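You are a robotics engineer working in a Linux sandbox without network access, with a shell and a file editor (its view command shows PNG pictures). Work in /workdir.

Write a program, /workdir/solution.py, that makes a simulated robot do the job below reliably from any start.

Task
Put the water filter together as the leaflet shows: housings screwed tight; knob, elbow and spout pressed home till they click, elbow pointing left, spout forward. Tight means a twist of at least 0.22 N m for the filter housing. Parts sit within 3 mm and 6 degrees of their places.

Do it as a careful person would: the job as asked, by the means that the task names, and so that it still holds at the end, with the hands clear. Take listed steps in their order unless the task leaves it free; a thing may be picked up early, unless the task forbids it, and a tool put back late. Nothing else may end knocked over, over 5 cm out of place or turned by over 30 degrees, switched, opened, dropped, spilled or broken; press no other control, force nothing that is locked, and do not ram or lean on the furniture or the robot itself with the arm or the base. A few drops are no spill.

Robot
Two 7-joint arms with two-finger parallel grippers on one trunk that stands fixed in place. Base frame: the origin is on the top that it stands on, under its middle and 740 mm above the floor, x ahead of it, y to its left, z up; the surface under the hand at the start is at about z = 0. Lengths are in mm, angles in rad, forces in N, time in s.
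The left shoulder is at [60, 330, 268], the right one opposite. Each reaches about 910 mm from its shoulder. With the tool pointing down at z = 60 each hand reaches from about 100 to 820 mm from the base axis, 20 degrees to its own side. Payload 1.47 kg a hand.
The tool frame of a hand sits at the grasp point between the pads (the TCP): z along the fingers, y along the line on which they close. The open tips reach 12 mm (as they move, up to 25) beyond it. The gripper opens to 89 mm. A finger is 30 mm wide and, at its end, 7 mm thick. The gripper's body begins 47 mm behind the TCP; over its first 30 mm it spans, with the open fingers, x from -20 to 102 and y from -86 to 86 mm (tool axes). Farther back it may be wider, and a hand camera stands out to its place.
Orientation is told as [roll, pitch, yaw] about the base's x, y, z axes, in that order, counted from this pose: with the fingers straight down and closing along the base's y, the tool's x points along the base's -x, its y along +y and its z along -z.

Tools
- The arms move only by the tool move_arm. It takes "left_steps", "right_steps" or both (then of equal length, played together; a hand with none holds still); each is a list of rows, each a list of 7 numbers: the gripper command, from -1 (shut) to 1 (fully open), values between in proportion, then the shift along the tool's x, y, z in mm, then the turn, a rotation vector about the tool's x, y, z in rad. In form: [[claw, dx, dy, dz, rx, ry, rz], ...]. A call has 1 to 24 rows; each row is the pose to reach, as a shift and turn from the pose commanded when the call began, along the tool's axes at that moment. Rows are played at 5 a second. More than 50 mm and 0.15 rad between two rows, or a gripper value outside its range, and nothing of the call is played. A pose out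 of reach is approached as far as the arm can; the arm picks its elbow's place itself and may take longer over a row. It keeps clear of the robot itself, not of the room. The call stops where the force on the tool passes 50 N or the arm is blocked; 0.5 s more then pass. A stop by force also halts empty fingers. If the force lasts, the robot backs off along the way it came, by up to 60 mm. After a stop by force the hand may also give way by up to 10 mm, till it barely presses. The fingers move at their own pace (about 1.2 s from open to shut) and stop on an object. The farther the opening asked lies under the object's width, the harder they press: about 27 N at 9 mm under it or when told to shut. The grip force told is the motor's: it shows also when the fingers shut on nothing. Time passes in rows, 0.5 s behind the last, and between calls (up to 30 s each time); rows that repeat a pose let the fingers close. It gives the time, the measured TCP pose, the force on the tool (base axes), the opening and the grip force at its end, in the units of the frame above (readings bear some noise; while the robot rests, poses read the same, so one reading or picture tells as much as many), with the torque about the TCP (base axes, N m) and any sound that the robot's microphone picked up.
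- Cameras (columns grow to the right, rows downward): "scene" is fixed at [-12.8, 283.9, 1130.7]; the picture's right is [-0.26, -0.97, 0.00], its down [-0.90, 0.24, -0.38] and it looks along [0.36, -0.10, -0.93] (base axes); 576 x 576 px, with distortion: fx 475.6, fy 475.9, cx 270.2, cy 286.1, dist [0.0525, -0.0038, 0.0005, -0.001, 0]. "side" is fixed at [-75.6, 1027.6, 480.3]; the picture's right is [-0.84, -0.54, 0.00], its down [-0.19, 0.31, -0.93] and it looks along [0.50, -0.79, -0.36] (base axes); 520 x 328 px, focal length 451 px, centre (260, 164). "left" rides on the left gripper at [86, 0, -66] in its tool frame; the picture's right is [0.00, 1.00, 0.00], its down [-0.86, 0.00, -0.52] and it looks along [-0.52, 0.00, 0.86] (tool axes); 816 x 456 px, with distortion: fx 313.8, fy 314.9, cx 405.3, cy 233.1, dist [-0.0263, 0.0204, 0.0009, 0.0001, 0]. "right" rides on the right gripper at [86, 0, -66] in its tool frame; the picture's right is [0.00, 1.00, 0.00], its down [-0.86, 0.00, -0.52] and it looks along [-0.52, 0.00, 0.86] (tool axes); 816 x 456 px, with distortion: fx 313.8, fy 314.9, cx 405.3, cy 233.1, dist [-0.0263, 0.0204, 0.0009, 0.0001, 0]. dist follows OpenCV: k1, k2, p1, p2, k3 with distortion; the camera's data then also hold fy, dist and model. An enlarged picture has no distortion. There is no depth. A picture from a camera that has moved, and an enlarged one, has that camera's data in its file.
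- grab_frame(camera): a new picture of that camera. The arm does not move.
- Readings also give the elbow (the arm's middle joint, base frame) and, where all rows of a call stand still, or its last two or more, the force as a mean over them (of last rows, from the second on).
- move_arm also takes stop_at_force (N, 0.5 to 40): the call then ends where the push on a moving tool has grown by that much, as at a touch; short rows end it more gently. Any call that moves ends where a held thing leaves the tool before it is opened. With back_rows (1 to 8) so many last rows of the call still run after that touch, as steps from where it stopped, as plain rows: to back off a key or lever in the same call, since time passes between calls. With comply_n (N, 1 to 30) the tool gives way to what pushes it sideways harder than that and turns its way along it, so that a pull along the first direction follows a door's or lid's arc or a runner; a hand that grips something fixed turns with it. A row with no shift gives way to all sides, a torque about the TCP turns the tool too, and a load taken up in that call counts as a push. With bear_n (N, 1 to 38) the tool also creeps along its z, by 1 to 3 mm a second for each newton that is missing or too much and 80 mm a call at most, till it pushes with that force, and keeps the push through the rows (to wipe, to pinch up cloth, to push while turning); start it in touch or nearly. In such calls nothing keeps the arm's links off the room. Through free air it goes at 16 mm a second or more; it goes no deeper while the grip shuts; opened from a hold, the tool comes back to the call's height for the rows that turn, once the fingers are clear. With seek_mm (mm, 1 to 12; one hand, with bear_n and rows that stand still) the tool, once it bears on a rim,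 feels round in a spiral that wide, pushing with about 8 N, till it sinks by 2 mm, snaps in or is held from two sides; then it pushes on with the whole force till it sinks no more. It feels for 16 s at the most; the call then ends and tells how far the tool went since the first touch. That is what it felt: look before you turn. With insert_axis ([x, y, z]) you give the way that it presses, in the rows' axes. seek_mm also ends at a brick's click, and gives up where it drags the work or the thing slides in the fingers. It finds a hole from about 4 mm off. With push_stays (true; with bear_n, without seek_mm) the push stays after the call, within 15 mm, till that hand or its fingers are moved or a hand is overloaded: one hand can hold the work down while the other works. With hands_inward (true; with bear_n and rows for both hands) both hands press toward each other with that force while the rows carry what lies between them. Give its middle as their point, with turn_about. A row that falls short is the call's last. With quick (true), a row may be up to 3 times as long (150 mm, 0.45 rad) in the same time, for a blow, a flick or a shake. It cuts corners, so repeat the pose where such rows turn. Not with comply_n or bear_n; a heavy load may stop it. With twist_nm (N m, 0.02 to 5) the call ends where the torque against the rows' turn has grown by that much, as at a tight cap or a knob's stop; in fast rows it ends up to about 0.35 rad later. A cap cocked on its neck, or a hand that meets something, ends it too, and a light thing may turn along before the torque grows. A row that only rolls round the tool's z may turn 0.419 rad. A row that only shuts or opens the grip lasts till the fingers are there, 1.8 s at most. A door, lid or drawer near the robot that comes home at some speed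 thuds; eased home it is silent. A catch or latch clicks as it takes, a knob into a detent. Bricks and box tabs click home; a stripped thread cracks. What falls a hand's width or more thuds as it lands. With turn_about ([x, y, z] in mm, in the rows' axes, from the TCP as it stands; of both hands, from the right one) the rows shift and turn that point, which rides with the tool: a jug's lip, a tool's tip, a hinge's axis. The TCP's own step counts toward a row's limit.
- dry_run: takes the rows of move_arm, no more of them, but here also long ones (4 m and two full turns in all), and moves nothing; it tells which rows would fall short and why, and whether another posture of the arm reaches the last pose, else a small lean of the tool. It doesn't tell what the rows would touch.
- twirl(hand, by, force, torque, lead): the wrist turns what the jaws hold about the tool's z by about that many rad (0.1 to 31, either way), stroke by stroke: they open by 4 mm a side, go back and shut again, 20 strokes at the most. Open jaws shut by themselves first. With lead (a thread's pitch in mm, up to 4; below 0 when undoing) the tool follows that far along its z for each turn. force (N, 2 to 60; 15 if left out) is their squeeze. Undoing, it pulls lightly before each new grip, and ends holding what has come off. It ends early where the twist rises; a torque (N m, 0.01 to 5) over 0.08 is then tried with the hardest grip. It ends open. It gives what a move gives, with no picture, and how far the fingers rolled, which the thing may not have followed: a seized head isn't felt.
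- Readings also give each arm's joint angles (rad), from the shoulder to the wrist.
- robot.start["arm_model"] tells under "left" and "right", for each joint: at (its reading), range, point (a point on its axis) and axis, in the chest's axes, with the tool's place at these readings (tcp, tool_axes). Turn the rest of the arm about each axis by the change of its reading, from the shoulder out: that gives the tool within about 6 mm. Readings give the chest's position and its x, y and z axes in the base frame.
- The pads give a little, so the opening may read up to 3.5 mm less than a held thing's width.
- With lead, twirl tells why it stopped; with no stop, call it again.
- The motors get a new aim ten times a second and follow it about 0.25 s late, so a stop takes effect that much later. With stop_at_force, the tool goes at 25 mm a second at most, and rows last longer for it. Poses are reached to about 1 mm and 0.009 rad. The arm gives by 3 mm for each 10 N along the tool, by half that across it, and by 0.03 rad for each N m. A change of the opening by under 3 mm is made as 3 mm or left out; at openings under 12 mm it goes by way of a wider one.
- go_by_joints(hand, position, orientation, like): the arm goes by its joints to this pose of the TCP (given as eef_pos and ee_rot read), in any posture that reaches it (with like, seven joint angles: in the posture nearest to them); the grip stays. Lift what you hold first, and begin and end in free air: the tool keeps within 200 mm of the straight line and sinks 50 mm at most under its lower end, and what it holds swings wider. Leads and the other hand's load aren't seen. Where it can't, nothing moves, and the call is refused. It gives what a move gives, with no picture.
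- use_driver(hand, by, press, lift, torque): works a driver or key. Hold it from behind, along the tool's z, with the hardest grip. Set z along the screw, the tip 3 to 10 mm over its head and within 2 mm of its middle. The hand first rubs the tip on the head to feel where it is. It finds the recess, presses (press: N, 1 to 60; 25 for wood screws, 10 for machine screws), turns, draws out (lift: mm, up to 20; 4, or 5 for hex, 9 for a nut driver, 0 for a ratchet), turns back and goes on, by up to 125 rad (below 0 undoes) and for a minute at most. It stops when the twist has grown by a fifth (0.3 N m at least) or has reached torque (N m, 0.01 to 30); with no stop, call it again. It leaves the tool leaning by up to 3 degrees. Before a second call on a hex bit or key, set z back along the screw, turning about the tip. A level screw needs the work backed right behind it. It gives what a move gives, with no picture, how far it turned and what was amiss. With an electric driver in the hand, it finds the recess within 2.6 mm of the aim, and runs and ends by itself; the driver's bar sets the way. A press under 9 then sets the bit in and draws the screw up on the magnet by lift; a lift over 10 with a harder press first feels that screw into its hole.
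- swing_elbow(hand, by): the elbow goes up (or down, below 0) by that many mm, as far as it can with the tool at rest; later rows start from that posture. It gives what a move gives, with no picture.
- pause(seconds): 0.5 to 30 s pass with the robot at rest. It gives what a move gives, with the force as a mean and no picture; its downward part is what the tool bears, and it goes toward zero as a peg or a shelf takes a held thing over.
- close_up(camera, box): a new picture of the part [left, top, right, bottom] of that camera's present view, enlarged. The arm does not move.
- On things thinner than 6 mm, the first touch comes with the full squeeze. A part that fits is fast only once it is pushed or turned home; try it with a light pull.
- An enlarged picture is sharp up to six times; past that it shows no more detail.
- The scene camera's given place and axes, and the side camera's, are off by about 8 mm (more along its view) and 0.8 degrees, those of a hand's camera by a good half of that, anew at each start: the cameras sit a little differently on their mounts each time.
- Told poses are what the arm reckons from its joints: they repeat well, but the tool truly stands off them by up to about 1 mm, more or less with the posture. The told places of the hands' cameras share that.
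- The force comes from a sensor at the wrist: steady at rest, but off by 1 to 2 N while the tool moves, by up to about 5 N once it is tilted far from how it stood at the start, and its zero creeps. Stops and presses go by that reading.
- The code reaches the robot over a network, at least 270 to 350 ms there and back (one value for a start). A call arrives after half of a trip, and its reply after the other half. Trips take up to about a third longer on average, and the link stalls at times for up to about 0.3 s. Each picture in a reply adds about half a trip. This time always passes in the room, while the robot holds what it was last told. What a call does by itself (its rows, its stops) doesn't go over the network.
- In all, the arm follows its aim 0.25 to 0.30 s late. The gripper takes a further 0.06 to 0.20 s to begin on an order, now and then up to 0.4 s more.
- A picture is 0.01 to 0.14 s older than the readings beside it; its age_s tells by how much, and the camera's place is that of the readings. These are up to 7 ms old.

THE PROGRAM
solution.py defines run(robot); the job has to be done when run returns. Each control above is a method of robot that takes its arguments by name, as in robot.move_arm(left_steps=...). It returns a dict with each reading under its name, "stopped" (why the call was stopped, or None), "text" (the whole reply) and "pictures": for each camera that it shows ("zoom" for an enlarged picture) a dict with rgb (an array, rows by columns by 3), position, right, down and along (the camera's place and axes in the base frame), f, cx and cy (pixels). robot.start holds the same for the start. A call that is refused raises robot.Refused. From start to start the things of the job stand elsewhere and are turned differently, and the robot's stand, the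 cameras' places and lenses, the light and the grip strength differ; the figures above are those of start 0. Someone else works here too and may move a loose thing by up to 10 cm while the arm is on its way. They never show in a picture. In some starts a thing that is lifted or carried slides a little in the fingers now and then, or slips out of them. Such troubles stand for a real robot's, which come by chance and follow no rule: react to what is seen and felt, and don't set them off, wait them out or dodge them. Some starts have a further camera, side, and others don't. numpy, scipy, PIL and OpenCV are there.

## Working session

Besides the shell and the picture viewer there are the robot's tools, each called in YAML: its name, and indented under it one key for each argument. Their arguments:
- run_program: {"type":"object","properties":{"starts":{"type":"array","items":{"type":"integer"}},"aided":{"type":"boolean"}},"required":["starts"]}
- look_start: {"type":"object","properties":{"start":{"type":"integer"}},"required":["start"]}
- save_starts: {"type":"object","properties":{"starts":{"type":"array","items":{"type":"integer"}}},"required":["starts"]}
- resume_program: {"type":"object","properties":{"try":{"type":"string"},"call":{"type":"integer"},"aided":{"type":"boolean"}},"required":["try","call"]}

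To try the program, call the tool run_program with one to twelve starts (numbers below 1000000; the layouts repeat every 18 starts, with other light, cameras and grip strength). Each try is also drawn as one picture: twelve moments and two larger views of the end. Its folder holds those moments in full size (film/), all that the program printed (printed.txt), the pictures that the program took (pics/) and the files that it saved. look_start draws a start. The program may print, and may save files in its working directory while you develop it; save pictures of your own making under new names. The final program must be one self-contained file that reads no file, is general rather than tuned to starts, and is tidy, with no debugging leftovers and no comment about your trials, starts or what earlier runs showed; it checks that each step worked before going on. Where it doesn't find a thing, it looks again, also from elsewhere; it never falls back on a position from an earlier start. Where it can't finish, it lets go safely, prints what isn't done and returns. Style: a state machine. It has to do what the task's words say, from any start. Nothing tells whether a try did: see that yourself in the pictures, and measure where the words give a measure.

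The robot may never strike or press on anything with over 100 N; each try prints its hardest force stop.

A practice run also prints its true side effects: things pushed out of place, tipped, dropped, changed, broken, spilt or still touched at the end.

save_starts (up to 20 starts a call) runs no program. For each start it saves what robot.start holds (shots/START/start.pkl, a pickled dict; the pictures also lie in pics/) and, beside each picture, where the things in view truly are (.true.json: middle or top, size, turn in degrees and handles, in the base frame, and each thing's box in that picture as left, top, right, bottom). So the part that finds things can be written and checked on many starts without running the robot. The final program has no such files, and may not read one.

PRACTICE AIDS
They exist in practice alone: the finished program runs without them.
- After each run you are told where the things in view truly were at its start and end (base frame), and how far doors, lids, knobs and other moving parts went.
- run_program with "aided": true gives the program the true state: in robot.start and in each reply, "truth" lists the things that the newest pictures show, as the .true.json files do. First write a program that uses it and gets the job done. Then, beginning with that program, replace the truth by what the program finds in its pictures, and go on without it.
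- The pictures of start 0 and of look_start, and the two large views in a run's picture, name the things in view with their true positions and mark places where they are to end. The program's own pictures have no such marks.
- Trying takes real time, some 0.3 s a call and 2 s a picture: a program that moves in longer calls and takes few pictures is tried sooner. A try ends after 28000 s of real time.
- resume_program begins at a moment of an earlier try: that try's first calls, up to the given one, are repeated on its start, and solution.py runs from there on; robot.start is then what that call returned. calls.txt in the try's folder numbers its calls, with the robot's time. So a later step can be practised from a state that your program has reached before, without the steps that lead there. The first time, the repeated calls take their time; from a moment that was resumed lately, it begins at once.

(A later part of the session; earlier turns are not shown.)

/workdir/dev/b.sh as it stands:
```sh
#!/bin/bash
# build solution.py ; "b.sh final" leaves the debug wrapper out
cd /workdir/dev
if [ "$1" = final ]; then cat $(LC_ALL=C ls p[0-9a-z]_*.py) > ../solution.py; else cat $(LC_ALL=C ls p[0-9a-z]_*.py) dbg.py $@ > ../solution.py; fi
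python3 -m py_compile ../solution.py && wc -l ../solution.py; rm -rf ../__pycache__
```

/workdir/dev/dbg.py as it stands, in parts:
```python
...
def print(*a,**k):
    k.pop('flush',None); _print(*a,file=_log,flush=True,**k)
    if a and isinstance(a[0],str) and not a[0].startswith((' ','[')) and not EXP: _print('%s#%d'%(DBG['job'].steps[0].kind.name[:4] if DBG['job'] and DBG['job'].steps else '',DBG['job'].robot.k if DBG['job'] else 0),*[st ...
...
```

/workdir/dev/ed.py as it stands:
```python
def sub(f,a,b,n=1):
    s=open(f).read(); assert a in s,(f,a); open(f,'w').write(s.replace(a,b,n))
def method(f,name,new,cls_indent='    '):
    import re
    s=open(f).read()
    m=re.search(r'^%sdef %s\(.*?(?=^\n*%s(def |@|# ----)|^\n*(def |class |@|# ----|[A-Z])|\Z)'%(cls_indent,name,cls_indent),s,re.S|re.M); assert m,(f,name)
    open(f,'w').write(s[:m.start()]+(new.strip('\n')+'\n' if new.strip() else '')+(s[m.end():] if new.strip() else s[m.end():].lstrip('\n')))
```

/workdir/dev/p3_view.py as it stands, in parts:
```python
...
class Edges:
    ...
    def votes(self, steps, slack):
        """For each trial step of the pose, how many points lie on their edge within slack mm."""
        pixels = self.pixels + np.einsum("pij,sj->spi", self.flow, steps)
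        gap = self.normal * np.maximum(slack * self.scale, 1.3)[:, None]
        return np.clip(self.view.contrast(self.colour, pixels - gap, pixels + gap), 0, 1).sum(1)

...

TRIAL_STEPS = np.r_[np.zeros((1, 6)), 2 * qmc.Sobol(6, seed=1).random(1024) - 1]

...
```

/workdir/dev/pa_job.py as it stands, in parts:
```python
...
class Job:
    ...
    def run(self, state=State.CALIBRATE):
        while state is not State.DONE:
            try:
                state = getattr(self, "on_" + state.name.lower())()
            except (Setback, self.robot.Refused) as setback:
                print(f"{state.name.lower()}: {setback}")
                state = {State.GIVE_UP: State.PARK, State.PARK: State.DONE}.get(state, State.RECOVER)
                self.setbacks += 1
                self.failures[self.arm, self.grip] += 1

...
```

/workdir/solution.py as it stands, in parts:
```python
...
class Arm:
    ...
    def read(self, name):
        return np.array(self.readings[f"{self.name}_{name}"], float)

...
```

```bash
cd /workdir/dev; cat p8_arm.py; grep -n "#" p[1-6]_*.py | grep -v "# ----" | cut -c1-170
```

```text
# --------------------------------------------------------------------------------------
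# The arms
# --------------------------------------------------------------------------------------


class Setback(Exception):
    """A step did not go as it should."""


class NoWay(Setback):
    """An arm cannot get to a pose."""


class Linkage:
    """An arm's kinematics, for many postures at once."""

    def __init__(self, model, chest):
        self.home = np.array(model["at"])
        self.low, self.high = np.array(model["range"]).T
        self.points = apply(chest, model["point"])
        self.axes = unit(np.array(model["axis"]) @ chest[:3, :3].T)
        self.tool = chest @ frame(model["tcp"], Rotation.from_matrix(np.transpose(model["tool_axes"])).as_matrix())
        self.shoulder = self.points[0]

    def forward(self, angles):
        """The tool's poses, and each joint's place and axis."""
        angles = np.atleast_2d(angles)
        chain, points, axes = np.tile(np.eye(4), (len(angles), 1, 1)), [], []
        for point, axis, change in zip(self.points, self.axes, (angles - self.home).T):
            points.append(chain[:, :3, :3] @ point + chain[:, :3, 3])
            axes.append(chain[:, :3, :3] @ axis)
            joint = np.tile(np.eye(4), (len(angles), 1, 1))
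            joint[:, :3, :3] = Rotation.from_rotvec(change[:, None] * axis).as_matrix()
            joint[:, :3, 3] = point - joint[:, :3, :3] @ point
            chain = chain @ joint
        return chain @ self.tool, np.stack(points, 1), np.stack(axes, 1)

    def solve(self, poses):
        """Elbow-up postures for the poses, and how far each is from a limit (below 0: out of reach).

        The elbow swings aside only as far as it takes to keep the last joint off its stops.
        """
        poses = np.reshape(poses, (-1, 4, 4))
        wrist = poses[:, :3, 3] - 240 * poses[:, :3, 2] - self.shoulder
        angles = np.tile([0.0, 0.0, 0.0, 1.8, 0.0, 1.3, 0.0], (len(poses), 1))
        angles[:, 0] = np.arctan2(wrist[:, 1], wrist[:, 0]) * self.axes[0, 2]
        misses, slopes = self.misses(angles, poses)
        angles[:, 6] = np.sum(misses[:, 3:] * slopes[:, 6, 3:], 1)
        angles, leeway = self.settle(angles, poses, fixed=2)
        most = self.high[6] - 0.2
        if (cramped := np.abs(angles[:, 6]) > most).any():
            angles[:, 6] = np.clip(angles[:, 6], -most, most)
            angles[cramped], leeway[cramped] = self.settle(angles[cramped], poses[cramped], fixed=6)
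        return angles, leeway

    def misses(self, angles, poses):
        """The shift and turn that each posture lacks, and how each joint moves the tool."""
        tool, points, axes = self.forward(angles)
        twist = Rotation.from_matrix(poses[:, :3, :3] @ tool[:, :3, :3].transpose(0, 2, 1)).as_rotvec()
        return (np.c_[(poses[:, :3, 3] - tool[:, :3, 3]) / 300, twist],
                np.concatenate([np.cross(axes, tool[:, None, :3, 3] - points) / 300, axes], 2))

    def settle(self, angles, poses, fixed):
        """Damped least squares, with one joint held."""
        for _ in range(30):
            misses, slopes = self.misses(angles, poses)
            slopes[:, fixed] = 0
            step = np.linalg.solve(slopes @ slopes.transpose(0, 2, 1) + 1e-3 * np.eye(7),
                                   slopes @ misses[..., None])[..., 0]
            angles = angles + step / np.maximum(np.abs(step).max(1, keepdims=True) / 0.4, 1)
            angles[:, 3] = np.clip(angles[:, 3], 0.05, 3.14)
        angles = (angles + np.pi) % (2 * np.pi) - np.pi
        leeway = np.minimum(angles - self.low, self.high - angles).min(1)
        return angles, np.where(np.linalg.norm(misses, axis=1) < 3e-3, leeway, -1.0)

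    def bones(self, angles):
        """The tool's poses, and the shoulder, elbow, wrist and flange of each posture."""
        tool, points, _ = self.forward(angles)
        return tool, points[:, [0, 3, 5, 6]]


class Arm:
    LINK_RADIUS = 62.0
    BERTH = 60.0        # that the other arm has to give it
    LEVERS = np.array([550, 550, 350, 450, 250, 300, 110])     # mm of travel for a rad of each joint

    def __init__(self, robot, name, readings, sounds, fixtures):
        self.robot, self.name, self.readings, self.sounds = robot, name, readings, sounds
        chest = frame(readings["chest position"], np.transpose(readings["chest axes"]))
        self.linkage = Linkage(readings["arm_model"][name], chest)
        self.side = np.sign(self.linkage.shoulder[1])
        self.mount, self.gains = CAMERA_MOUNT, np.ones(3)
        self.claw = 1.0
        self.aim = self.pose        # the pose that the motors were last told
        self.lens = readings["pictures"][name]
        over_shoulder = frame(self.linkage.shoulder * (1, 1, 0) + 400 * Z)
        asides = [over_shoulder @ turn(Z, angle * self.side) @ frame(380 * X) @ turn(Z, np.pi) @ DOWN
                  for angle in (1.45, 1.15, 1.8, 0.85)]
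        postures = self.linkage.solve(asides)[0]
        roomiest = np.argmax(self.gaps(postures, Solids(fixtures), hand_skin(FULL_OPENING)))
        self.parking, self.parked = asides[roomiest], postures[roomiest]

    def read(self, name):
        return np.array(self.readings[f"{self.name}_{name}"], float)

    @property
    def pose(self):
        return frame(self.read("eef_pos"), Rotation.from_euler("xyz", self.read("ee_rot")).as_matrix()) @ DOWN

    @property
    def opening(self):
        return float(self.read("opening"))

    def solids(self, angles=None):
        """The room that the robot keeps free round the arm."""
        tool, bones = self.linkage.bones(self.read("joint angles") if angles is None else angles)
        links = [rod(self.LINK_RADIUS, start, end) for start, end in zip(bones[0], bones[0, 1:])]
        hand = moved(tool[0], HAND_BODY + finger_solids(self.opening))
        return [replace(solid, half=solid.half + self.BERTH)
                for solid in [post(self.LINK_RADIUS, 0, 270, *self.linkage.shoulder[:2]), *links, *hand]]

    def gaps(self, angles, obstacles, points):
        """The room left round the arm, and round the points that ride on its tool, in each posture."""
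        found = []
        for tool, (_, elbow, wrist, flange) in zip(*self.linkage.bones(angles)):
            balls = np.r_[np.linspace(elbow, wrist, 7), [flange]]
            radii = self.LINK_RADIUS + np.array([10, 3, 0, 0, 0, 0, 0, -15])
            found.append(min(obstacles.gap(apply(tool, points)), obstacles.gap(balls, radii)))
        return np.array(found)

    def call(self, control, aim=None, **arguments):
        """Run one of the robot's controls; tell why it was stopped, if it was."""
        reply = getattr(self.robot, control)(**arguments)
        self.readings.update(reply)
        self.aim = self.pose if aim is None or reply["stopped"] else aim
        self.sounds += re.findall(r"snap|click|pop", " ".join(re.findall(r"heard: (.*)", reply["text"])))
        return reply["stopped"]

    def play(self, steps, **manner):
        rows = [[self.claw, *map(float, step)] for step in steps]
        aim = None if "seek_mm" in manner else self.aim @ frame(rows[-1][1:4]) @ turn(rows[-1][4:], 1)
        stopped = self.call("move_arm", aim, **{f"{self.name}_steps": rows}, **manner)
        if "bear_n" in manner:
            self.aim = raised(self.aim, self.pose[2, 3] - self.aim[2, 3])
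        return stopped

    def go(self, goal, step=25.0, **manner):
        """Move the tool straight to the goal."""
        while True:
            change = inverse(self.aim) @ goal
            whole = np.r_[change[:3, 3], rotvec(change)]
            count = 1 + int(max(np.linalg.norm(whole[:3]) / step, np.linalg.norm(whole[3:]) / 0.12))
            stopped = self.play([whole * k / count for k in range(1, min(count, 24) + 1)], **manner)
            if stopped or count <= 24:
                return stopped

    def routes(self, start, goal, obstacles, points):
        """Rows of postures that lead from one posture to another clear of the obstacles; the roomy and short first."""
        def stops_over(angles):
            tool = self.linkage.forward(angles)[0][0]
            inward = unit((self.linkage.shoulder - tool[:3, 3]) * (1, 1, 0))
            stops, leeway = self.linkage.solve([frame(up * Z + back * inward) @ tool for up, back in
                                                ((70, 0), (70, 90), (140, -70), (200, 0), (200, 130), (260, 260))])
            return [stop for stop in stops[leeway > 0.05] if self.gaps(stop, obstacles, points)[0] > 20]

        @functools.lru_cache(None)
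        def margin(one, other):
            """The room left along a leg, but for the stretches where it leaves or nears a tight place."""
            path = np.linspace(one, other, 3 + int(np.linalg.norm(np.subtract(other, one) * self.LEVERS) / 20))
            gaps = self.gaps(path, obstacles, points)
            ramp = 2.5 * np.arange(len(path)) - 3
            return np.min(gaps[gaps < np.minimum(gaps[0] + ramp, gaps[-1] + ramp[::-1])], initial=np.inf)

        ways = [[tuple(angles) for angles in (start, first, second, goal) if angles is not None]
                for first in [None, self.parked, *stops_over(start)] for second in [None, *stops_over(goal)]]
        ways.sort(key=lambda way: np.linalg.norm(np.diff(way, axis=0) * self.LEVERS, axis=1).sum() + 50 * len(way))
        for least, way in itertools.product((20, 10), ways):
            if all(margin(one, other) >= least for one, other in zip(way, way[1:])):
                yield [stop for one, other in zip(way, way[1:])
                       for stop in np.linspace(one, other, 2 + int(abs(other[0] - one[0]) / 1.2))[1:]]

    def travel(self, goal, obstacles, points):
        """Go by the joints to a pose of the tool; rise a little whenever there is no way from where it is."""
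        angles, leeway = self.linkage.solve(goal)
        if leeway[0] < 0:
            raise NoWay(f"the {self.name} arm does not reach there")
        for attempt in range(4):
            routes = self.routes(self.read("joint angles"), angles[0], obstacles, points)
            stops = next(itertools.islice(routes, attempt // 2, None), None)
            if stops and self.follow(stops, goal):
                return
            if stopped := self.go(raised(self.aim, 40)):
                raise Setback(stopped)
        raise NoWay(f"the {self.name} arm has no clear way")

    def follow(self, stops, goal):
        """Go through the postures; tell whether the robot took them all."""
        for stop, pose in zip(stops, [*self.linkage.forward(stops)[0][:-1], goal]):
            orientation = Rotation.from_matrix((pose @ DOWN)[:3, :3]).as_euler("xyz")
            try:
                stopped = self.call("go_by_joints", pose, hand=self.name, position=pose[:3, 3].tolist(),
                                    orientation=orientation.tolist(), like=stop.tolist())
            except self.robot.Refused:
                return False
            if stopped:
                raise Setback(stopped)
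        return True

    def ease(self, free):
        """Give way to what pushes the tool, till the force reads as it did in free air."""
        for _ in range(2):
            push = self.read("wrist_force") - free
            if np.linalg.norm(push) > 3:
                self.go(frame(push * (0.15, 0.15, 0.42)) @ self.aim)

    def set_opening(self, opening):
        self.claw = float(np.clip(2 * opening / FULL_OPENING - 1, -1, 1))
        self.play([np.zeros(6)])

    def look(self, around=None):
        """A picture at rest: the whole view, or the part of it round some points, enlarged."""
        self.call("pause", seconds=0.5)
        pose, fingers = self.pose @ self.mount, [Solids(moved(self.pose, finger_solids(self.opening)))]
        if around is None:
            picture = self.robot.grab_frame(camera=self.name)["pictures"][self.name]
        else:
            whole = View(self.lens, pose)
            pixels = whole.project(np.array(around))
            low, high = pixels.min(0), pixels.max(0)
            size = whole.size * np.clip(np.max((high - low + 16) / whole.size), 1 / 6, 1)
            corner = np.clip((low + high - size) / 2, 0, whole.size - size)
            box = [int(value) for value in (*corner, *(corner + size))]
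            picture = self.robot.close_up(camera=self.name, box=box)["pictures"]["zoom"]
        rgb = np.clip(picture["rgb"] * self.gains + 0.5, 0, 255).astype(np.uint8)
        return View({**picture, "rgb": rgb}, pose, fingers)
p1_geom.py:16:# Frames: 4 x 4 matrices, lengths in mm
p2_outline.py:3:# Outlines. A feature maps the eye's place to edge points, their tangents and the
p2_outline.py:4:# directions in which its colour ends; a shape is a list of (colour, feature).
p3_view.py:3:# Pictures, and fitting a shape's pose to them
p3_view.py:6:# Colour: (how much of it a pixel has, the step in that measure that makes a clear edge)
p3_view.py:16:TABLE_HUE = np.array([-0.15, 0, -0.22])     # the logarithms of its red, green and blue over its green
p3_view.py:30:    STEPS = 400     # in a clear edge
p3_view.py:151:    support: float = 0.0        # the share of the expected edge points that were found
p3_view.py:152:    count: int = 0              # how many were found
p4_solids.py:3:# Solids: boxes and cylinders that take up room and hide what lies behind them
p4_solids.py:12:    is_floor: bool = False      # a well-known surface that the fingers may come close to
p4_solids.py:57:    FLOOR_GAIN = 8.0            # a gap to a floor counts this many times
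p5_hand.py:3:# The hand, in the tool's frame
p6_things.py:3:# The things of the job. A part's frame has z up as it sits on the base, and x the way it points.
p6_things.py:12:    rests: list = field(default_factory=lambda: [frame()])      # how it can lie on a level floor
p6_things.py:13:    leans: list = field(default_factory=list)       # how else it may end up when it falls
p6_things.py:14:    yaws: np.ndarray = field(default_factory=lambda: all_round(36))     # the turns under which it is looked for
p6_things.py:15:    marks: tuple = ()       # what is to be in view when it takes a part
p6_things.py:16:    tint: tuple = ()        # a colour, and the least of it that the thing has all over
p6_things.py:48:    is_sure: bool = True        # whether it is well known where and how it lies
```

```bash
cd /workdir/dev; cat > e_tmp.py <<'E'
from ed import *
s=open('p1_geom.py').read()
open('p1_geom.py','w').write('''"""Put the water filter together: knob, seals, cartridges, housings, elbow and spout, in the leaflet's order.

Things are found by fitting their outlines to the hand cameras' pictures. A state machine (Job) takes each part,
brings it to its seat, fastens it and checks the result; after a setback it looks again and chooses anew.
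"""

'''+s)
s=open('p3_view.py').read().replace('TRIAL_STEPS','PROBES').replace('For each trial step of the pose','For each small step of the pose')
open('p3_view.py','w').write(s)
sub('pa_job.py','''            except (Setback, self.robot.Refused) as setback:
                print''','''            except (Setback, self.robot.Refused, ValueError) as setback:      # ValueError: a fit has broken down
                print''')
E
python3 e_tmp.py; ./b.sh final; awk 'length>120{print FNR": "length}' ../solution.py; grep -n -i "trial" ../solution.py; cd /workdir; python3 -B -c "import solution; print('ok')"; rm -rf __pycache__; cp dev/p[1-9a]_*.py dev/bak6/; cp solution.py dev/bak6/final.py; md5sum solution.py
```

```text
2392 ../solution.py
ok
61a3971f417f63000391b9800e8169cc  solution.py
```

run_program:
  starts: [900,901,902,903,905,907,909,911,913,914,915,917]

```text
start 900: the program ran to its end; ended at 1334 s after 720 calls; force stops 0; side effects: none; picture: runs/042_start900/film.png
truly, at the start (base frame, mm): water filter base middle [492.0, 80.0, 31.0], turned 93.0 degrees; rubber seal middle [234.0, 473.0, 15.0], turned 0.0 degrees; sediment cartridge middle [434.0, 364.0, 47.0], turned 0.0 degrees; rubber seal middle [334.0, 473.0, 15.0], turned 0.0 degrees; carbon cartridge middle [269.0, 348.0, 47.0], turned -118.0 degrees; rubber seal middle [434.0, 474.0, 15.0], turned 0.0 degrees; mineral cartridge middle [334.0, 364.0, 47.0], turned 0.0 degrees; filter housing middle [265.0, -288.0, 32.0], turned -20.0 degrees; filter housing middle [354.0, -187.0, 57.0], turned -1.0 degrees; filter housing middle [454.0, -189.0, 57.0], turned -1.0 degrees; filter spout middle [451.0, -315.0, 88.0], turned -2.0 degrees; inlet elbow middle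 [351.0, -290.0, 28.0], turned 89.0 degrees; flow knob middle [89.0, -187.0, 9.0], turned 145.0 degrees; housing tray middle [353.0, -242.0, 10.0], turned -91.0 degrees; cartridge tray middle [334.0, 419.0, 6.0], turned -90.0 degrees; water filter leaflet middle [630.0, 507.0, 133.0], turned -88.0 degrees
truly, at the end (base frame, mm): water filter base middle [490.0, 80.0, 31.0], turned 93.0 degrees; rubber seal middle [472.0, 165.0, 34.0], turned 74.0 degrees; sediment cartridge middle [481.0, -6.0, 89.0], turned -58.0 degrees; rubber seal middle [480.0, -6.0, 35.0], turned -136.0 degrees; carbon cartridge middle [476.0, 79.0, 89.0], turned -71.0 degrees; rubber seal middle [476.0, 80.0, 34.0], turned -75.0 degrees; mineral cartridge middle [472.0, 164.0, 89.0], turned 93.0 degrees; filter housing middle [472.0, 164.0, 89.0], turned 138.0 degrees; filter housing middle [476.0, 79.0, 89.0], turned 170.0 degrees; filter housing middle [481.0, -6.0, 89.0], turned -7.0 degrees; filter spout middle [497.0, 228.0, 117.0], turned 93.0 degrees; inlet elbow middle [484.0, -76.0, 56.0], turned 94.0 degrees; flow knob middle [535.0, 125.0, 45.0], turned -152.0 degrees; checked napkin middle [130.0, -569.0, 17.0], its own corners [[77.0, -566.0, 25.0], [139.0, -657.0, 3.0], [106.0, -611.0, 32.0], [70.0, -458.0, 3.0]], 19% lying open

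start 901: the program ran to its end; ended at 1446 s after 819 calls; force stops 0; side effects: none; picture: runs/042_start901/film.png
truly, at the start (base frame, mm): water filter base middle [375.0, -284.0, 31.0], turned 24.0 degrees; rubber seal middle [140.0, 114.0, 15.0], turned -3.0 degrees; sediment cartridge middle [333.0, -8.0, 47.0], turned -3.0 degrees; rubber seal middle [240.0, 108.0, 15.0], turned -3.0 degrees; carbon cartridge middle [152.0, 46.0, 47.0], turned -108.0 degrees; rubber seal middle [340.0, 102.0, 15.0], turned -3.0 degrees; mineral cartridge middle [233.0, -2.0, 47.0], turned -3.0 degrees; filter housing middle [33.0, -543.0, 28.0], turned -103.0 degrees; filter housing middle [258.0, -577.0, 57.0], turned -6.0 degrees; filter housing middle [357.0, -587.0, 57.0], turned -6.0 degrees; filter spout middle [344.0, -712.0, 88.0], turned -6.0 degrees; inlet elbow middle [247.0, -679.0, 28.0], turned 84.0 degrees; flow knob middle [109.0, -617.0, 13.0], turned 92.0 degrees; water filter leaflet middle [530.0, 97.0, 133.0], turned -87.0 degrees; checked napkin middle [30.0, -919.0, 17.0], its own corners [[-23.0, -916.0, 25.0], [39.0, -1007.0, 3.0], [6.0, -961.0, 32.0], [-30.0, -808.0, 3.0]], 19% lying open; cartridge tray middle [237.0, 53.0, 6.0], turned -93.0 degrees
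truly, at the end (base frame, mm): water filter base middle [373.0, -284.0, 31.0], turned 24.0 degrees; rubber seal middle [445.0, -237.0, 34.0], turned -42.0 degrees; sediment cartridge middle [290.0, -305.0, 89.0], turned -144.0 degrees; rubber seal middle [368.0, -271.0, 35.0], turned 27.0 degrees; carbon cartridge middle [367.0, -271.0, 89.0], turned -84.0 degrees; rubber seal middle [290.0, -306.0, 35.0], turned 161.0 degrees; mineral cartridge middle [445.0, -236.0, 89.0], turned 51.0 degrees; filter housing middle [445.0, -236.0, 89.0], turned 76.0 degrees; filter housing middle [367.0, -271.0, 89.0], turned -125.0 degrees; filter housing middle [290.0, -306.0, 89.0], turned 27.0 degrees; filter spout middle [513.0, -236.0, 117.0], turned 24.0 degrees; inlet elbow middle [225.0, -335.0, 56.0], turned 24.0 degrees; flow knob middle [431.0, -309.0, 45.0], turned -145.0 degrees; housing tray middle [252.0, -631.0, 10.0], turned -96.0 degrees; checked napkin middle [30.0, -919.0, 17.0], its own corners [[-23.0, -916.0, 25.0], [39.0, -1007.0, 3.0], [6.0, -961.0, 32.0], [-30.0, -808.0, 3.0]], 19% lying open

start 902: the program ran to its end; ended at 1218 s after 685 calls; force stops 0; side effects: none; picture: runs/042_start902/film.png
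truly, at the start (base frame, mm): water filter base middle [455.0, -240.0, 31.0], turned -174.0 degrees; rubber seal middle [248.0, 102.0, 15.0], turned -2.0 degrees; sediment cartridge middle [445.0, -13.0, 47.0], turned -2.0 degrees; rubber seal middle [348.0, 99.0, 15.0], turned -2.0 degrees; carbon cartridge middle [216.0, -7.0, 47.0], turned -132.0 degrees; rubber seal middle [448.0, 96.0, 15.0], turned -2.0 degrees; mineral cartridge middle [345.0, -10.0, 47.0], turned -2.0 degrees; filter housing middle [103.0, -624.0, 28.0], turned 84.0 degrees; filter housing middle [358.0, -479.0, 57.0], turned 5.0 degrees; filter housing middle [458.0, -469.0, 57.0], turned 5.0 degrees; filter spout middle [469.0, -595.0, 88.0], turned 5.0 degrees; inlet elbow middle [368.0, -582.0, 28.0], turned 95.0 degrees; flow knob middle [239.0, -546.0, 13.0], turned 94.0 degrees; cartridge tray middle [347.0, 45.0, 6.0], turned -92.0 degrees; checked napkin middle [130.0, -919.0, 17.0], its own corners [[77.0, -916.0, 25.0], [139.0, -1007.0, 3.0], [106.0, -961.0, 32.0], [70.0, -808.0, 3.0]], 19% lying open; water filter leaflet middle [643.0, 178.0, 133.0], turned -90.0 degrees
truly, at the end (base frame, mm): water filter base middle [455.0, -240.0, 31.0], turned -174.0 degrees; rubber seal middle [456.0, -254.0, 35.0], turned -106.0 degrees; sediment cartridge middle [541.0, -244.0, 89.0], turned 95.0 degrees; rubber seal middle [373.0, -264.0, 34.0], turned 84.0 degrees; carbon cartridge middle [457.0, -254.0, 89.0], turned 8.0 degrees; rubber seal middle [541.0, -245.0, 35.0], turned -51.0 degrees; mineral cartridge middle [372.0, -264.0, 89.0], turned -160.0 degrees; filter housing middle [372.0, -264.0, 89.0], turned 118.0 degrees; filter housing middle [457.0, -254.0, 89.0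], turned -86.0 degrees; filter housing middle [541.0, -245.0, 89.0], turned -177.0 degrees; filter spout middle [308.0, -243.0, 117.0], turned -174.0 degrees; inlet elbow middle [611.0, -237.0, 56.0], turned -173.0 degrees; flow knob middle [408.0, -198.0, 45.0], turned -120.0 degrees; checked napkin middle [130.0, -919.0, 17.0], its own corners [[77.0, -916.0, 25.0], [139.0, -1007.0, 3.0], [106.0, -961.0, 32.0], [70.0, -808.0, 3.0]], 19% lying open

start 903: the program ran to its end; ended at 1336 s after 746 calls; force stops 0; side effects: none; picture: runs/042_start903/film.png
truly, at the start (base frame, mm): water filter base middle [523.0, -37.0, 31.0], turned 32.0 degrees; rubber seal middle [255.0, 360.0, 15.0], turned -4.0 degrees; sediment cartridge middle [447.0, 238.0, 47.0], turned -4.0 degrees; rubber seal middle [355.0, 354.0, 15.0], turned -4.0 degrees; carbon cartridge middle [170.0, 119.0, 43.0], turned -38.0 degrees; rubber seal middle [454.0, 347.0, 15.0], turned -4.0 degrees; mineral cartridge middle [347.0, 244.0, 47.0], turned -4.0 degrees; filter housing middle [245.0, -346.0, 32.0], turned -79.0 degrees; filter housing middle [331.0, -323.0, 57.0], turned 20.0 degrees; filter housing middle [425.0, -289.0, 57.0], turned 20.0 degrees; filter spout middle [468.0, -407.0, 88.0], turned 20.0 degrees; inlet elbow middle [366.0, -420.0, 28.0], turned 110.0 degrees; flow knob middle [276.0, -417.0, 13.0], turned 126.0 degrees; cartridge tray middle [351.0, 299.0, 6.0], turned -94.0 degrees; housing tray middle [350.0, -375.0, 10.0], turned -70.0 degrees; water filter leaflet middle [637.0, 345.0, 133.0], turned -90.0 degrees
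truly, at the end (base frame, mm): water filter base middle [497.0, -37.0, 31.0], turned 34.0 degrees; rubber seal middle [560.0, 22.0, 34.0], turned 148.0 degrees; sediment cartridge middle [419.0, -73.0, 89.0], turned -30.0 degrees; rubber seal middle [418.0, -73.0, 34.0], turned 113.0 degrees; carbon cartridge middle [490.0, -26.0, 89.0], turned 55.0 degrees; rubber seal middle [489.0, -26.0, 34.0], turned -108.0 degrees; mineral cartridge middle [560.0, 21.0, 89.0], turned -90.0 degrees; filter housing middle [560.0, 21.0, 89.0], turned 134.0 degrees; filter housing middle [489.0, -26.0, 89.0], turned 73.0 degrees; filter housing middle [418.0, -73.0, 89.0], turned -166.0 degrees; filter spout middle [627.0, 33.0, 117.0], turned 35.0 degrees; inlet elbow middle [360.0, -112.0, 56.0], turned 35.0 degrees; flow knob middle [558.0, -53.0, 45.0], turned -125.0 degrees; checked napkin middle [130.0, -719.0, 17.0], its own corners [[77.0, -716.0, 25.0], [139.0, -807.0, 3.0], [106.0, -761.0, 32.0], [70.0, -608.0, 3.0]], 19% lying open

start 905: the program ran to its end; ended at 1234 s after 705 calls; force stops 0; side effects: none; picture: runs/042_start905/film.png
truly, at the start (base frame, mm): water filter base middle [486.0, -234.0, 31.0], turned -24.0 degrees; rubber seal middle [262.0, 97.0, 15.0], turned -3.0 degrees; sediment cartridge middle [457.0, -23.0, 47.0], turned -3.0 degrees; rubber seal middle [362.0, 92.0, 15.0], turned -3.0 degrees; carbon cartridge middle [300.0, -7.0, 47.0], turned -92.0 degrees; rubber seal middle [462.0, 87.0, 15.0], turned -3.0 degrees; mineral cartridge middle [357.0, -18.0, 47.0], turned -3.0 degrees; filter housing middle [95.0, -482.0, 28.0], turned -112.0 degrees; filter housing middle [340.0, -525.0, 57.0], turned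 0.0 degrees; filter housing middle [440.0, -525.0, 57.0], turned 0.0 degrees; filter spout middle [440.0, -651.0, 88.0], turned 0.0 degrees; inlet elbow middle [340.0, -628.0, 28.0], turned 90.0 degrees; flow knob middle [242.0, -539.0, 13.0], turned -141.0 degrees; checked napkin middle [130.0, -919.0, 17.0], its own corners [[77.0, -916.0, 25.0], [139.0, -1007.0, 3.0], [106.0, -961.0, 32.0], [70.0, -808.0, 3.0]], 19% lying open; water filter leaflet middle [640.0, 145.0, 133.0], turned -90.0 degrees; cartridge tray middle [359.0, 37.0, 6.0], turned -93.0 degrees
truly, at the end (base frame, mm): water filter base middle [485.0, -234.0, 31.0], turned -24.0 degrees; rubber seal middle [569.0, -255.0, 34.0], turned -161.0 degrees; sediment cartridge middle [414.0, -188.0, 89.0], turned -56.0 degrees; rubber seal middle [491.0, -221.0, 35.0], turned 32.0 degrees; carbon cartridge middle [492.0, -221.0, 89.0], turned 125.0 degrees; rubber seal middle [413.0, -187.0, 34.0], turned 100.0 degrees; mineral cartridge middle [569.0, -256.0, 89.0], turned 33.0 degrees; filter housing middle [569.0, -256.0, 89.0], turned -79.0 degrees; filter housing middle [491.0, -222.0, 89.0], turned 43.0 degrees; filter housing middle [413.0, -187.0, 89.0], turned 40.0 degrees; filter spout middle [614.0, -306.0, 117.0], turned -25.0 degrees; inlet elbow middle [349.0, -159.0, 56.0], turned -24.0 degrees; flow knob middle [505.0, -294.0, 45.0], turned -59.0 degrees; checked napkin middle [130.0, -919.0, 17.0], its own corners [[77.0, -916.0, 25.0], [139.0, -1007.0, 3.0], [106.0, -961.0, 32.0], [70.0, -808.0, 3.0]], 19% lying open

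start 907: the program ran to its end; ended at 1523 s after 802 calls; force stops 0; side effects: none; picture: runs/042_start907/film.png
truly, at the start (base frame, mm): water filter base middle [538.0, 7.0, 31.0], turned 22.0 degrees; rubber seal middle [268.0, 423.0, 15.0], turned 0.0 degrees; sediment cartridge middle [468.0, 314.0, 47.0], turned 0.0 degrees; rubber seal middle [368.0, 423.0, 15.0], turned 0.0 degrees; carbon cartridge middle [296.0, 341.0, 47.0], turned -34.0 degrees; rubber seal middle [468.0, 424.0, 15.0], turned 0.0 degrees; mineral cartridge middle [368.0, 314.0, 47.0], turned 0.0 degrees; filter housing middle [271.0, -342.0, 32.0], turned -9.0 degrees; filter housing middle [358.0, -242.0, 57.0], turned 3.0 degrees; filter housing middle [458.0, -237.0, 57.0], turned 3.0 degrees; filter spout middle [464.0, -363.0, 88.0], turned 3.0 degrees; inlet elbow middle [363.0, -346.0, 28.0], turned 93.0 degrees; flow knob middle [66.0, -214.0, 9.0], turned 145.0 degrees; housing tray middle [361.0, -297.0, 10.0], turned -87.0 degrees; cartridge tray middle [368.0, 369.0, 6.0], turned -90.0 degrees; water filter leaflet middle [642.0, 421.0, 133.0], turned -90.0 degrees
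truly, at the end (base frame, mm): water filter base middle [536.0, 8.0, 31.0], turned 21.0 degrees; rubber seal middle [610.0, 52.0, 34.0], turned 174.0 degrees; sediment cartridge middle [453.0, -10.0, 89.0], turned -8.0 degrees; rubber seal middle [452.0, -9.0, 34.0], turned 124.0 degrees; carbon cartridge middle [532.0, 21.0, 89.0], turned -177.0 degrees; rubber seal middle [532.0, 21.0, 35.0], turned 130.0 degrees; mineral cartridge middle [611.0, 53.0, 89.0], turned 111.0 degrees; filter housing middle [610.0, 53.0, 89.0], turned 157.0 degrees; filter housing middle [531.0, 21.0, 89.0], turned -88.0 degrees; filter housing middle [452.0, -10.0, 89.0], turned 31.0 degrees; filter spout middle [676.0, 49.0, 117.0], turned 17.0 degrees; inlet elbow middle [387.0, -35.0, 56.0], turned 21.0 degrees; flow knob middle [593.0, -20.0, 45.0], turned 46.0 degrees; checked napkin middle [130.0, -619.0, 17.0], its own corners [[77.0, -616.0, 25.0], [139.0, -707.0, 3.0], [106.0, -661.0, 32.0], [70.0, -508.0, 3.0]], 19% lying open
carry: the seal is not in the fingers

start 909: the program ran to its end; ended at 1279 s after 714 calls; force stops 0; side effects: none; picture: runs/042_start909/film.png
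truly, at the start (base frame, mm): water filter base middle [501.0, -9.0, 31.0], turned -161.0 degrees; rubber seal middle [250.0, 452.0, 15.0], turned -8.0 degrees; sediment cartridge middle [433.0, 316.0, 47.0], turned -8.0 degrees; rubber seal middle [349.0, 438.0, 15.0], turned -8.0 degrees; carbon cartridge middle [275.0, 337.0, 47.0], turned -13.0 degrees; rubber seal middle [448.0, 425.0, 15.0], turned -8.0 degrees; mineral cartridge middle [334.0, 330.0, 47.0], turned -8.0 degrees; filter housing middle [221.0, -226.0, 57.0], turned 3.0 degrees; filter housing middle [321.0, -222.0, 57.0], turned 3.0 degrees; filter housing middle [421.0, -217.0, 57.0], turned 3.0 degrees; filter spout middle [427.0, -343.0, 88.0], turned 3.0 degrees; inlet elbow middle [326.0, -325.0, 28.0], turned 93.0 degrees; flow knob middle [280.0, -325.0, 13.0], turned -7.0 degrees; housing tray middle [324.0, -277.0, 10.0], turned -87.0 degrees; cartridge tray middle [341.0, 384.0, 6.0], turned -98.0 degrees
truly, at the end (base frame, mm): water filter base middle [501.0, -11.0, 31.0], turned -162.0 degrees; rubber seal middle [425.0, -50.0, 34.0], turned 150.0 degrees; sediment cartridge middle [586.0, 2.0, 89.0], turned -19.0 degrees; rubber seal middle [585.0, 2.0, 34.0], turned 152.0 degrees; carbon cartridge middle [506.0, -24.0, 89.0], turned 139.0 degrees; rubber seal middle [505.0, -24.0, 35.0], turned -32.0 degrees; mineral cartridge middle [425.0, -50.0, 89.0], turned 86.0 degrees; filter housing middle [424.0, -50.0, 89.0], turned 146.0 degrees; filter housing middle [505.0, -24.0, 89.0], turned -152.0 degrees; filter housing middle [586.0, 3.0, 89.0], turned -111.0 degrees; filter spout middle [357.0, -43.0, 117.0], turned -161.0 degrees; inlet elbow middle [653.0, 25.0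, 56.0], turned -160.0 degrees; flow knob middle [446.0, 21.0, 45.0], turned 102.0 degrees; checked napkin middle [130.0, -619.0, 17.0], its own corners [[77.0, -616.0, 25.0], [139.0, -707.0, 3.0], [106.0, -661.0, 32.0], [70.0, -508.0, 3.0]], 19% lying open

start 911: the program ran to its end; ended at 1269 s after 729 calls; force stops 0; side effects: none; picture: runs/042_start911/film.png
truly, at the start (base frame, mm): water filter base middle [438.0, -257.0, 31.0], turned -24.0 degrees; rubber seal middle [155.0, 99.0, 15.0], turned 1.0 degrees; sediment cartridge middle [356.0, -9.0, 47.0], turned 1.0 degrees; rubber seal middle [255.0, 100.0, 15.0], turned 1.0 degrees; carbon cartridge middle [129.0, 32.0, 47.0], turned -106.0 degrees; rubber seal middle [355.0, 101.0, 15.0], turned 1.0 degrees; mineral cartridge middle [256.0, -10.0, 47.0], turned 1.0 degrees; filter housing middle [170.0, -582.0, 32.0], turned -28.0 degrees; filter housing middle [237.0, -508.0, 57.0], turned 8.0 degrees; filter housing middle [336.0, -494.0, 57.0], turned 8.0 degrees; filter spout middle [354.0, -619.0, 88.0], turned 8.0 degrees; inlet elbow middle [252.0, -611.0, 28.0], turned 98.0 degrees; flow knob middle [198.0, -619.0, 13.0], turned -74.0 degrees; water filter leaflet middle [540.0, 145.0, 133.0], turned -90.0 degrees; cartridge tray middle [256.0, 45.0, 6.0], turned -89.0 degrees; checked napkin middle [30.0, -919.0, 17.0], its own corners [[-23.0, -916.0, 25.0], [39.0, -1007.0, 3.0], [6.0, -961.0, 32.0], [-30.0, -808.0, 3.0]], 19% lying open
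truly, at the end (base frame, mm): water filter base middle [437.0, -258.0, 31.0], turned -24.0 degrees; rubber seal middle [521.0, -280.0, 34.0], turned 87.0 degrees; sediment cartridge middle [366.0, -210.0, 89.0], turned -129.0 degrees; rubber seal middle [365.0, -210.0, 34.0], turned 31.0 degrees; carbon cartridge middle [444.0, -245.0, 89.0], turned -129.0 degrees; rubber seal middle [443.0, -245.0, 35.0], turned 83.0 degrees; mineral cartridge middle [520.0, -279.0, 89.0], turned 7.0 degrees; filter housing middle [521.0, -279.0, 89.0], turned -15.0 degrees; filter housing middle [443.0, -245.0, 89.0], turned -115.0 degrees; filter housing middle [365.0, -210.0, 89.0], turned 34.0 degrees; filter spout middle [565.0, -330.0, 117.0], turned -26.0 degrees; inlet elbow middle [301.0, -182.0, 56.0], turned -25.0 degrees; flow knob middle [457.0, -318.0, 45.0], turned -16.0 degrees; checked napkin middle [30.0, -919.0, 17.0], its own corners [[-23.0, -916.0, 25.0], [39.0, -1007.0, 3.0], [6.0, -961.0, 32.0], [-30.0, -808.0, 3.0]], 19% lying open; housing tray middle [245.0, -563.0, 10.0], turned -82.0 degrees

start 913: the program ran to its end; ended at 1344 s after 751 calls; force stops 0; side effects: none; picture: runs/042_start913/film.png
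truly, at the start (base frame, mm): water filter base middle [528.0, -262.0, 31.0], turned -164.0 degrees; rubber seal middle [259.0, 113.0, 15.0], turned -6.0 degrees; sediment cartridge middle [447.0, -16.0, 47.0], turned -6.0 degrees; rubber seal middle [359.0, 103.0, 15.0], turned -6.0 degrees; carbon cartridge middle [163.0, -25.0, 43.0], turned -6.0 degrees; rubber seal middle [458.0, 93.0, 15.0], turned -6.0 degrees; mineral cartridge middle [348.0, -6.0, 47.0], turned -6.0 degrees; filter housing middle [97.0, -551.0, 28.0], turned -89.0 degrees; filter housing middle [357.0, -498.0, 57.0], turned 3.0 degrees; filter housing middle [457.0, -492.0, 57.0], turned 3.0 degrees; filter spout middle [463.0, -618.0, 88.0], turned 3.0 degrees; inlet elbow middle [363.0, -601.0, 28.0], turned 93.0 degrees; flow knob middle [237.0, -595.0, 13.0], turned 70.0 degrees; cartridge tray middle [353.0, 48.0, 6.0], turned -96.0 degrees; water filter leaflet middle [640.0, 145.0, 133.0], turned -90.0 degrees; checked napkin middle [130.0, -919.0, 17.0], its own corners [[77.0, -916.0, 25.0], [139.0, -1007.0, 3.0], [106.0, -961.0, 32.0], [70.0, -808.0, 3.0]], 19% lying open
truly, at the end (base frame, mm): water filter base middle [512.0, -262.0, 31.0], turned -165.0 degrees; rubber seal middle [434.0, -299.0, 34.0], turned 45.0 degrees; sediment cartridge middle [598.0, -253.0, 89.0], turned 86.0 degrees; rubber seal middle [515.0, -276.0, 35.0], turned -28.0 degrees; carbon cartridge middle [516.0, -275.0, 89.0], turned -95.0 degrees; rubber seal middle [597.0, -253.0, 34.0], turned -43.0 degrees; mineral cartridge middle [434.0, -299.0, 89.0], turned 161.0 degrees; filter housing middle [434.0, -298.0, 89.0], turned -144.0 degrees; filter housing middle [516.0, -276.0, 89.0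], turned 71.0 degrees; filter housing middle [598.0, -253.0, 89.0], turned 9.0 degrees; filter spout middle [367.0, -288.0, 117.0], turned -165.0 degrees; inlet elbow middle [666.0, -234.0, 56.0], turned -165.0 degrees; flow knob middle [459.0, -228.0, 45.0], turned -17.0 degrees; checked napkin middle [130.0, -919.0, 17.0], its own corners [[77.0, -916.0, 25.0], [139.0, -1007.0, 3.0], [106.0, -961.0, 32.0], [70.0, -808.0, 3.0]], 19% lying open

start 914: the program ran to its end; ended at 1461 s after 789 calls; force stops 0; side effects: none; picture: runs/042_start914/film.png
truly, at the start (base frame, mm): water filter base middle [528.0, 23.0, 31.0], turned -157.0 degrees; rubber seal middle [241.0, 401.0, 15.0], turned -5.0 degrees; sediment cartridge middle [431.0, 275.0, 47.0], turned -5.0 degrees; rubber seal middle [340.0, 393.0, 15.0], turned -5.0 degrees; carbon cartridge middle [234.0, 321.0, 47.0], turned -28.0 degrees; rubber seal middle [440.0, 385.0, 15.0], turned -5.0 degrees; mineral cartridge middle [332.0, 283.0, 47.0], turned -5.0 degrees; filter housing middle [220.0, -189.0, 57.0], turned -141.0 degrees; filter housing middle [346.0, -230.0, 57.0], turned -6.0 degrees; filter housing middle [445.0, -240.0, 57.0], turned -6.0 degrees; filter spout middle [432.0, -365.0, 88.0], turned -6.0 degrees; inlet elbow middle [335.0, -333.0, 28.0], turned 84.0 degrees; flow knob middle [196.0, -285.0, 13.0], turned -79.0 degrees; housing tray middle [340.0, -285.0, 10.0], turned -96.0 degrees; cartridge tray middle [336.0, 338.0, 6.0], turned -95.0 degrees
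truly, at the end (base frame, mm): water filter base middle [504.0, 28.0, 31.0], turned -157.0 degrees; rubber seal middle [431.0, -17.0, 35.0], turned 147.0 degrees; sediment cartridge middle [587.0, 48.0, 89.0], turned 64.0 degrees; rubber seal middle [587.0, 47.0, 35.0], turned -92.0 degrees; carbon cartridge middle [510.0, 15.0, 89.0], turned 40.0 degrees; rubber seal middle [509.0, 16.0, 34.0], turned 10.0 degrees; mineral cartridge middle [431.0, -18.0, 89.0], turned -147.0 degrees; filter housing middle [431.0, -18.0, 89.0], turned -7.0 degrees; filter housing middle [509.0, 15.0, 89.0], turned -114.0 degrees; filter housing middle [587.0, 48.0, 89.0], turned -7.0 degrees; filter spout middle [363.0, -16.0, 117.0], turned -158.0 degrees; inlet elbow middle [652.0, 75.0, 56.0], turned -156.0 degrees; flow knob middle [446.0, 55.0, 45.0], turned 64.0 degrees; checked napkin middle [130.0, -619.0, 17.0], its own corners [[77.0, -616.0, 25.0], [139.0, -707.0, 3.0], [106.0, -661.0, 32.0], [70.0, -508.0, 3.0]], 19% lying open

start 915: the program ran to its end; ended at 1360 s after 759 calls; force stops 0; side effects: none; picture: runs/042_start915/film.png
truly, at the start (base frame, mm): water filter base middle [517.0, -303.0, 31.0], turned -163.0 degrees; rubber seal middle [250.0, 102.0, 15.0], turned -5.0 degrees; sediment cartridge middle [440.0, -23.0, 47.0], turned -5.0 degrees; rubber seal middle [350.0, 94.0, 15.0], turned -5.0 degrees; carbon cartridge middle [243.0, -50.0, 47.0], turned 55.0 degrees; rubber seal middle [449.0, 86.0, 15.0], turned -5.0 degrees; mineral cartridge middle [341.0, -15.0, 47.0], turned -5.0 degrees; filter housing middle [261.0, -612.0, 32.0], turned -29.0 degrees; filter housing middle [354.0, -501.0, 57.0], turned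 -2.0 degrees; filter housing middle [454.0, -505.0, 57.0], turned -2.0 degrees; filter spout middle [450.0, -631.0, 88.0], turned -2.0 degrees; inlet elbow middle [351.0, -605.0, 28.0], turned 88.0 degrees; flow knob middle [101.0, -609.0, 9.0], turned -12.0 degrees; water filter leaflet middle [640.0, 145.0, 133.0], turned -90.0 degrees; checked napkin middle [130.0, -919.0, 17.0], its own corners [[77.0, -916.0, 25.0], [139.0, -1007.0, 3.0], [106.0, -961.0, 32.0], [70.0, -808.0, 3.0]], 19% lying open; cartridge tray middle [345.0, 39.0, 6.0], turned -95.0 degrees
truly, at the end (base frame, mm): water filter base middle [517.0, -303.0, 31.0], turned -163.0 degrees; rubber seal middle [439.0, -341.0, 34.0], turned -128.0 degrees; sediment cartridge middle [602.0, -291.0, 89.0], turned 43.0 degrees; rubber seal middle [520.0, -316.0, 35.0], turned -27.0 degrees; carbon cartridge middle [521.0, -317.0, 89.0], turned -163.0 degrees; rubber seal middle [601.0, -291.0, 35.0], turned -40.0 degrees; mineral cartridge middle [440.0, -342.0, 89.0], turned 82.0 degrees; filter housing middle [440.0, -342.0, 89.0], turned -93.0 degrees; filter housing middle [521.0, -316.0, 89.0], turned 82.0 degrees; filter housing middle [602.0, -291.0, 89.0], turned -8.0 degrees; filter spout middle [372.0, -333.0, 117.0], turned -163.0 degrees; inlet elbow middle [669.0, -269.0, 56.0], turned -157.0 degrees; flow knob middle [462.0, -271.0, 45.0], turned 170.0 degrees; checked napkin middle [130.0, -919.0, 17.0], its own corners [[77.0, -916.0, 25.0], [139.0, -1007.0, 3.0], [106.0, -961.0, 32.0], [70.0, -808.0, 3.0]], 19% lying open
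grip: the seal is not in the fingers

start 917: the program ran to its end; ended at 1375 s after 771 calls; force stops 0; side effects: none; picture: runs/042_start917/film.png
truly, at the start (base frame, mm): water filter base middle [507.0, -19.0, 31.0], turned -165.0 degrees; rubber seal middle [241.0, 417.0, 15.0], turned 7.0 degrees; sediment cartridge middle [452.0, 332.0, 47.0], turned 7.0 degrees; rubber seal middle [340.0, 429.0, 15.0], turned 7.0 degrees; carbon cartridge middle [265.0, 286.0, 47.0], turned 19.0 degrees; rubber seal middle [439.0, 441.0, 15.0], turned 7.0 degrees; mineral cartridge middle [353.0, 320.0, 47.0], turned 7.0 degrees; filter housing middle [256.0, -223.0, 32.0], turned -102.0 degrees; filter housing middle [339.0, -229.0, 57.0], turned 2.0 degrees; filter housing middle [439.0, -227.0, 57.0], turned 2.0 degrees; filter spout middle [442.0, -353.0, 88.0], turned 1.0 degrees; inlet elbow middle [342.0, -333.0, 28.0], turned 92.0 degrees; flow knob middle [210.0, -286.0, 13.0], turned -166.0 degrees; cartridge tray middle [347.0, 374.0, 6.0], turned -83.0 degrees; housing tray middle [341.0, -284.0, 10.0], turned -88.0 degrees; water filter leaflet middle [642.0, 445.0, 133.0], turned -90.0 degrees
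truly, at the end (base frame, mm): water filter base middle [507.0, -19.0, 31.0], turned -165.0 degrees; rubber seal middle [428.0, -53.0, 34.0], turned 178.0 degrees; sediment cartridge middle [593.0, -11.0, 89.0], turned 22.0 degrees; rubber seal middle [510.0, -32.0, 34.0], turned 165.0 degrees; carbon cartridge middle [511.0, -33.0, 89.0], turned 33.0 degrees; rubber seal middle [593.0, -10.0, 34.0], turned 11.0 degrees; mineral cartridge middle [429.0, -54.0, 89.0], turned 97.0 degrees; filter housing middle [429.0, -54.0, 89.0], turned -162.0 degrees; filter housing middle [511.0, -32.0, 89.0], turned -145.0 degrees; filter housing middle [593.0, -11.0, 89.0], turned -129.0 degrees; filter spout middle [361.0, -43.0, 117.0], turned -165.0 degrees; inlet elbow middle [661.0, 7.0, 56.0], turned -165.0 degrees; flow knob middle [454.0, 16.0, 45.0], turned -17.0 degrees; checked napkin middle [130.0, -619.0, 17.0], its own corners [[77.0, -616.0, 25.0], [139.0, -707.0, 3.0], [106.0, -661.0, 32.0], [70.0, -508.0, 3.0]], 19% lying open
```

```bash
cd /workdir/runs; for s in 042_start*; do echo $s $(cat $s/printed.txt | tr '\n' '|'); done; ls 042_start915/pics | tail -64 | grep -v json | tr '\n' ' '; tail -112 042_start915/calls.txt | head -72 | awk '{printf "%s:%s ", $1, $4}'; echo; cat $(ls 042_start915/pics/*.json | tail -1)
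```

```text
042_start900
042_start901
042_start902
042_start903
042_start905
042_start907 carry: the seal is not in the fingers|
042_start909
042_start911
042_start913
042_start914
042_start915 grip: the seal is not in the fingers|
042_start917
610_zoom.png 613_zoom.png 622_right.png 624_zoom.png 627_right.png 629_zoom.png 650_zoom.png 653_zoom.png 711_right.png 713_zoom.png 717_zoom.png 720_zoom.png 730_right.png 732_zoom.png 735_right.png 737_zoom.png 746_right.png 751_zoom.png 755_zoom.png 760_zoom.png 770_right.png 772_zoom.png 778_zoom.png 781_zoom.png 790_right.png 792_zoom.png 794_zoom.png 800_zoom.png 804_zoom.png 806_zoom.png 813_right.png 815_zoom.png 648:pause 649:move_arm 650:move_arm 651:move_arm 652:move_arm 653:move_arm 654:pause 655:grab_frame 656:pause 657:close_up 658:go_by_joints 659:move_arm 660:pause 661:close_up 662:move_arm 663:pause 664:close_up 665:move_arm 666:move_arm 667:move_arm 668:move_arm 669:move_arm 670:go_by_joints 671:go_by_joints 672:go_by_joints 673:pause 674:grab_frame 675:pause 676:close_up 677:move_arm 678:pause 679:grab_frame 680:pause 681:close_up 682:move_arm 683:move_arm 684:move_arm 685:move_arm 686:move_arm 687:move_arm 688:pause 689:grab_frame 690:go_by_joints 691:go_by_joints 692:move_arm 693:pause 694:close_up 695:go_by_joints 696:go_by_joints 697:pause 698:close_up 699:go_by_joints 700:go_by_joints 701:move_arm 702:pause 703:close_up 704:move_arm 705:move_arm 706:move_arm 707:move_arm 708:move_arm 709:move_arm 710:move_arm 711:move_arm 712:pause 713:grab_frame 714:pause 715:close_up 716:go_by_joints 717:go_by_joints 718:move_arm 719:pause 
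{"position": [404.0, -442.0, 335.0], "right": [-0.9562, -0.2926, 0.0002], "down": [-0.2522, 0.8246, 0.5064], "along": [-0.1483, 0.4841, -0.8624], "f": 563.0, "cx": 416.7, "cy": 206.1, "age_s": 0.038}
```

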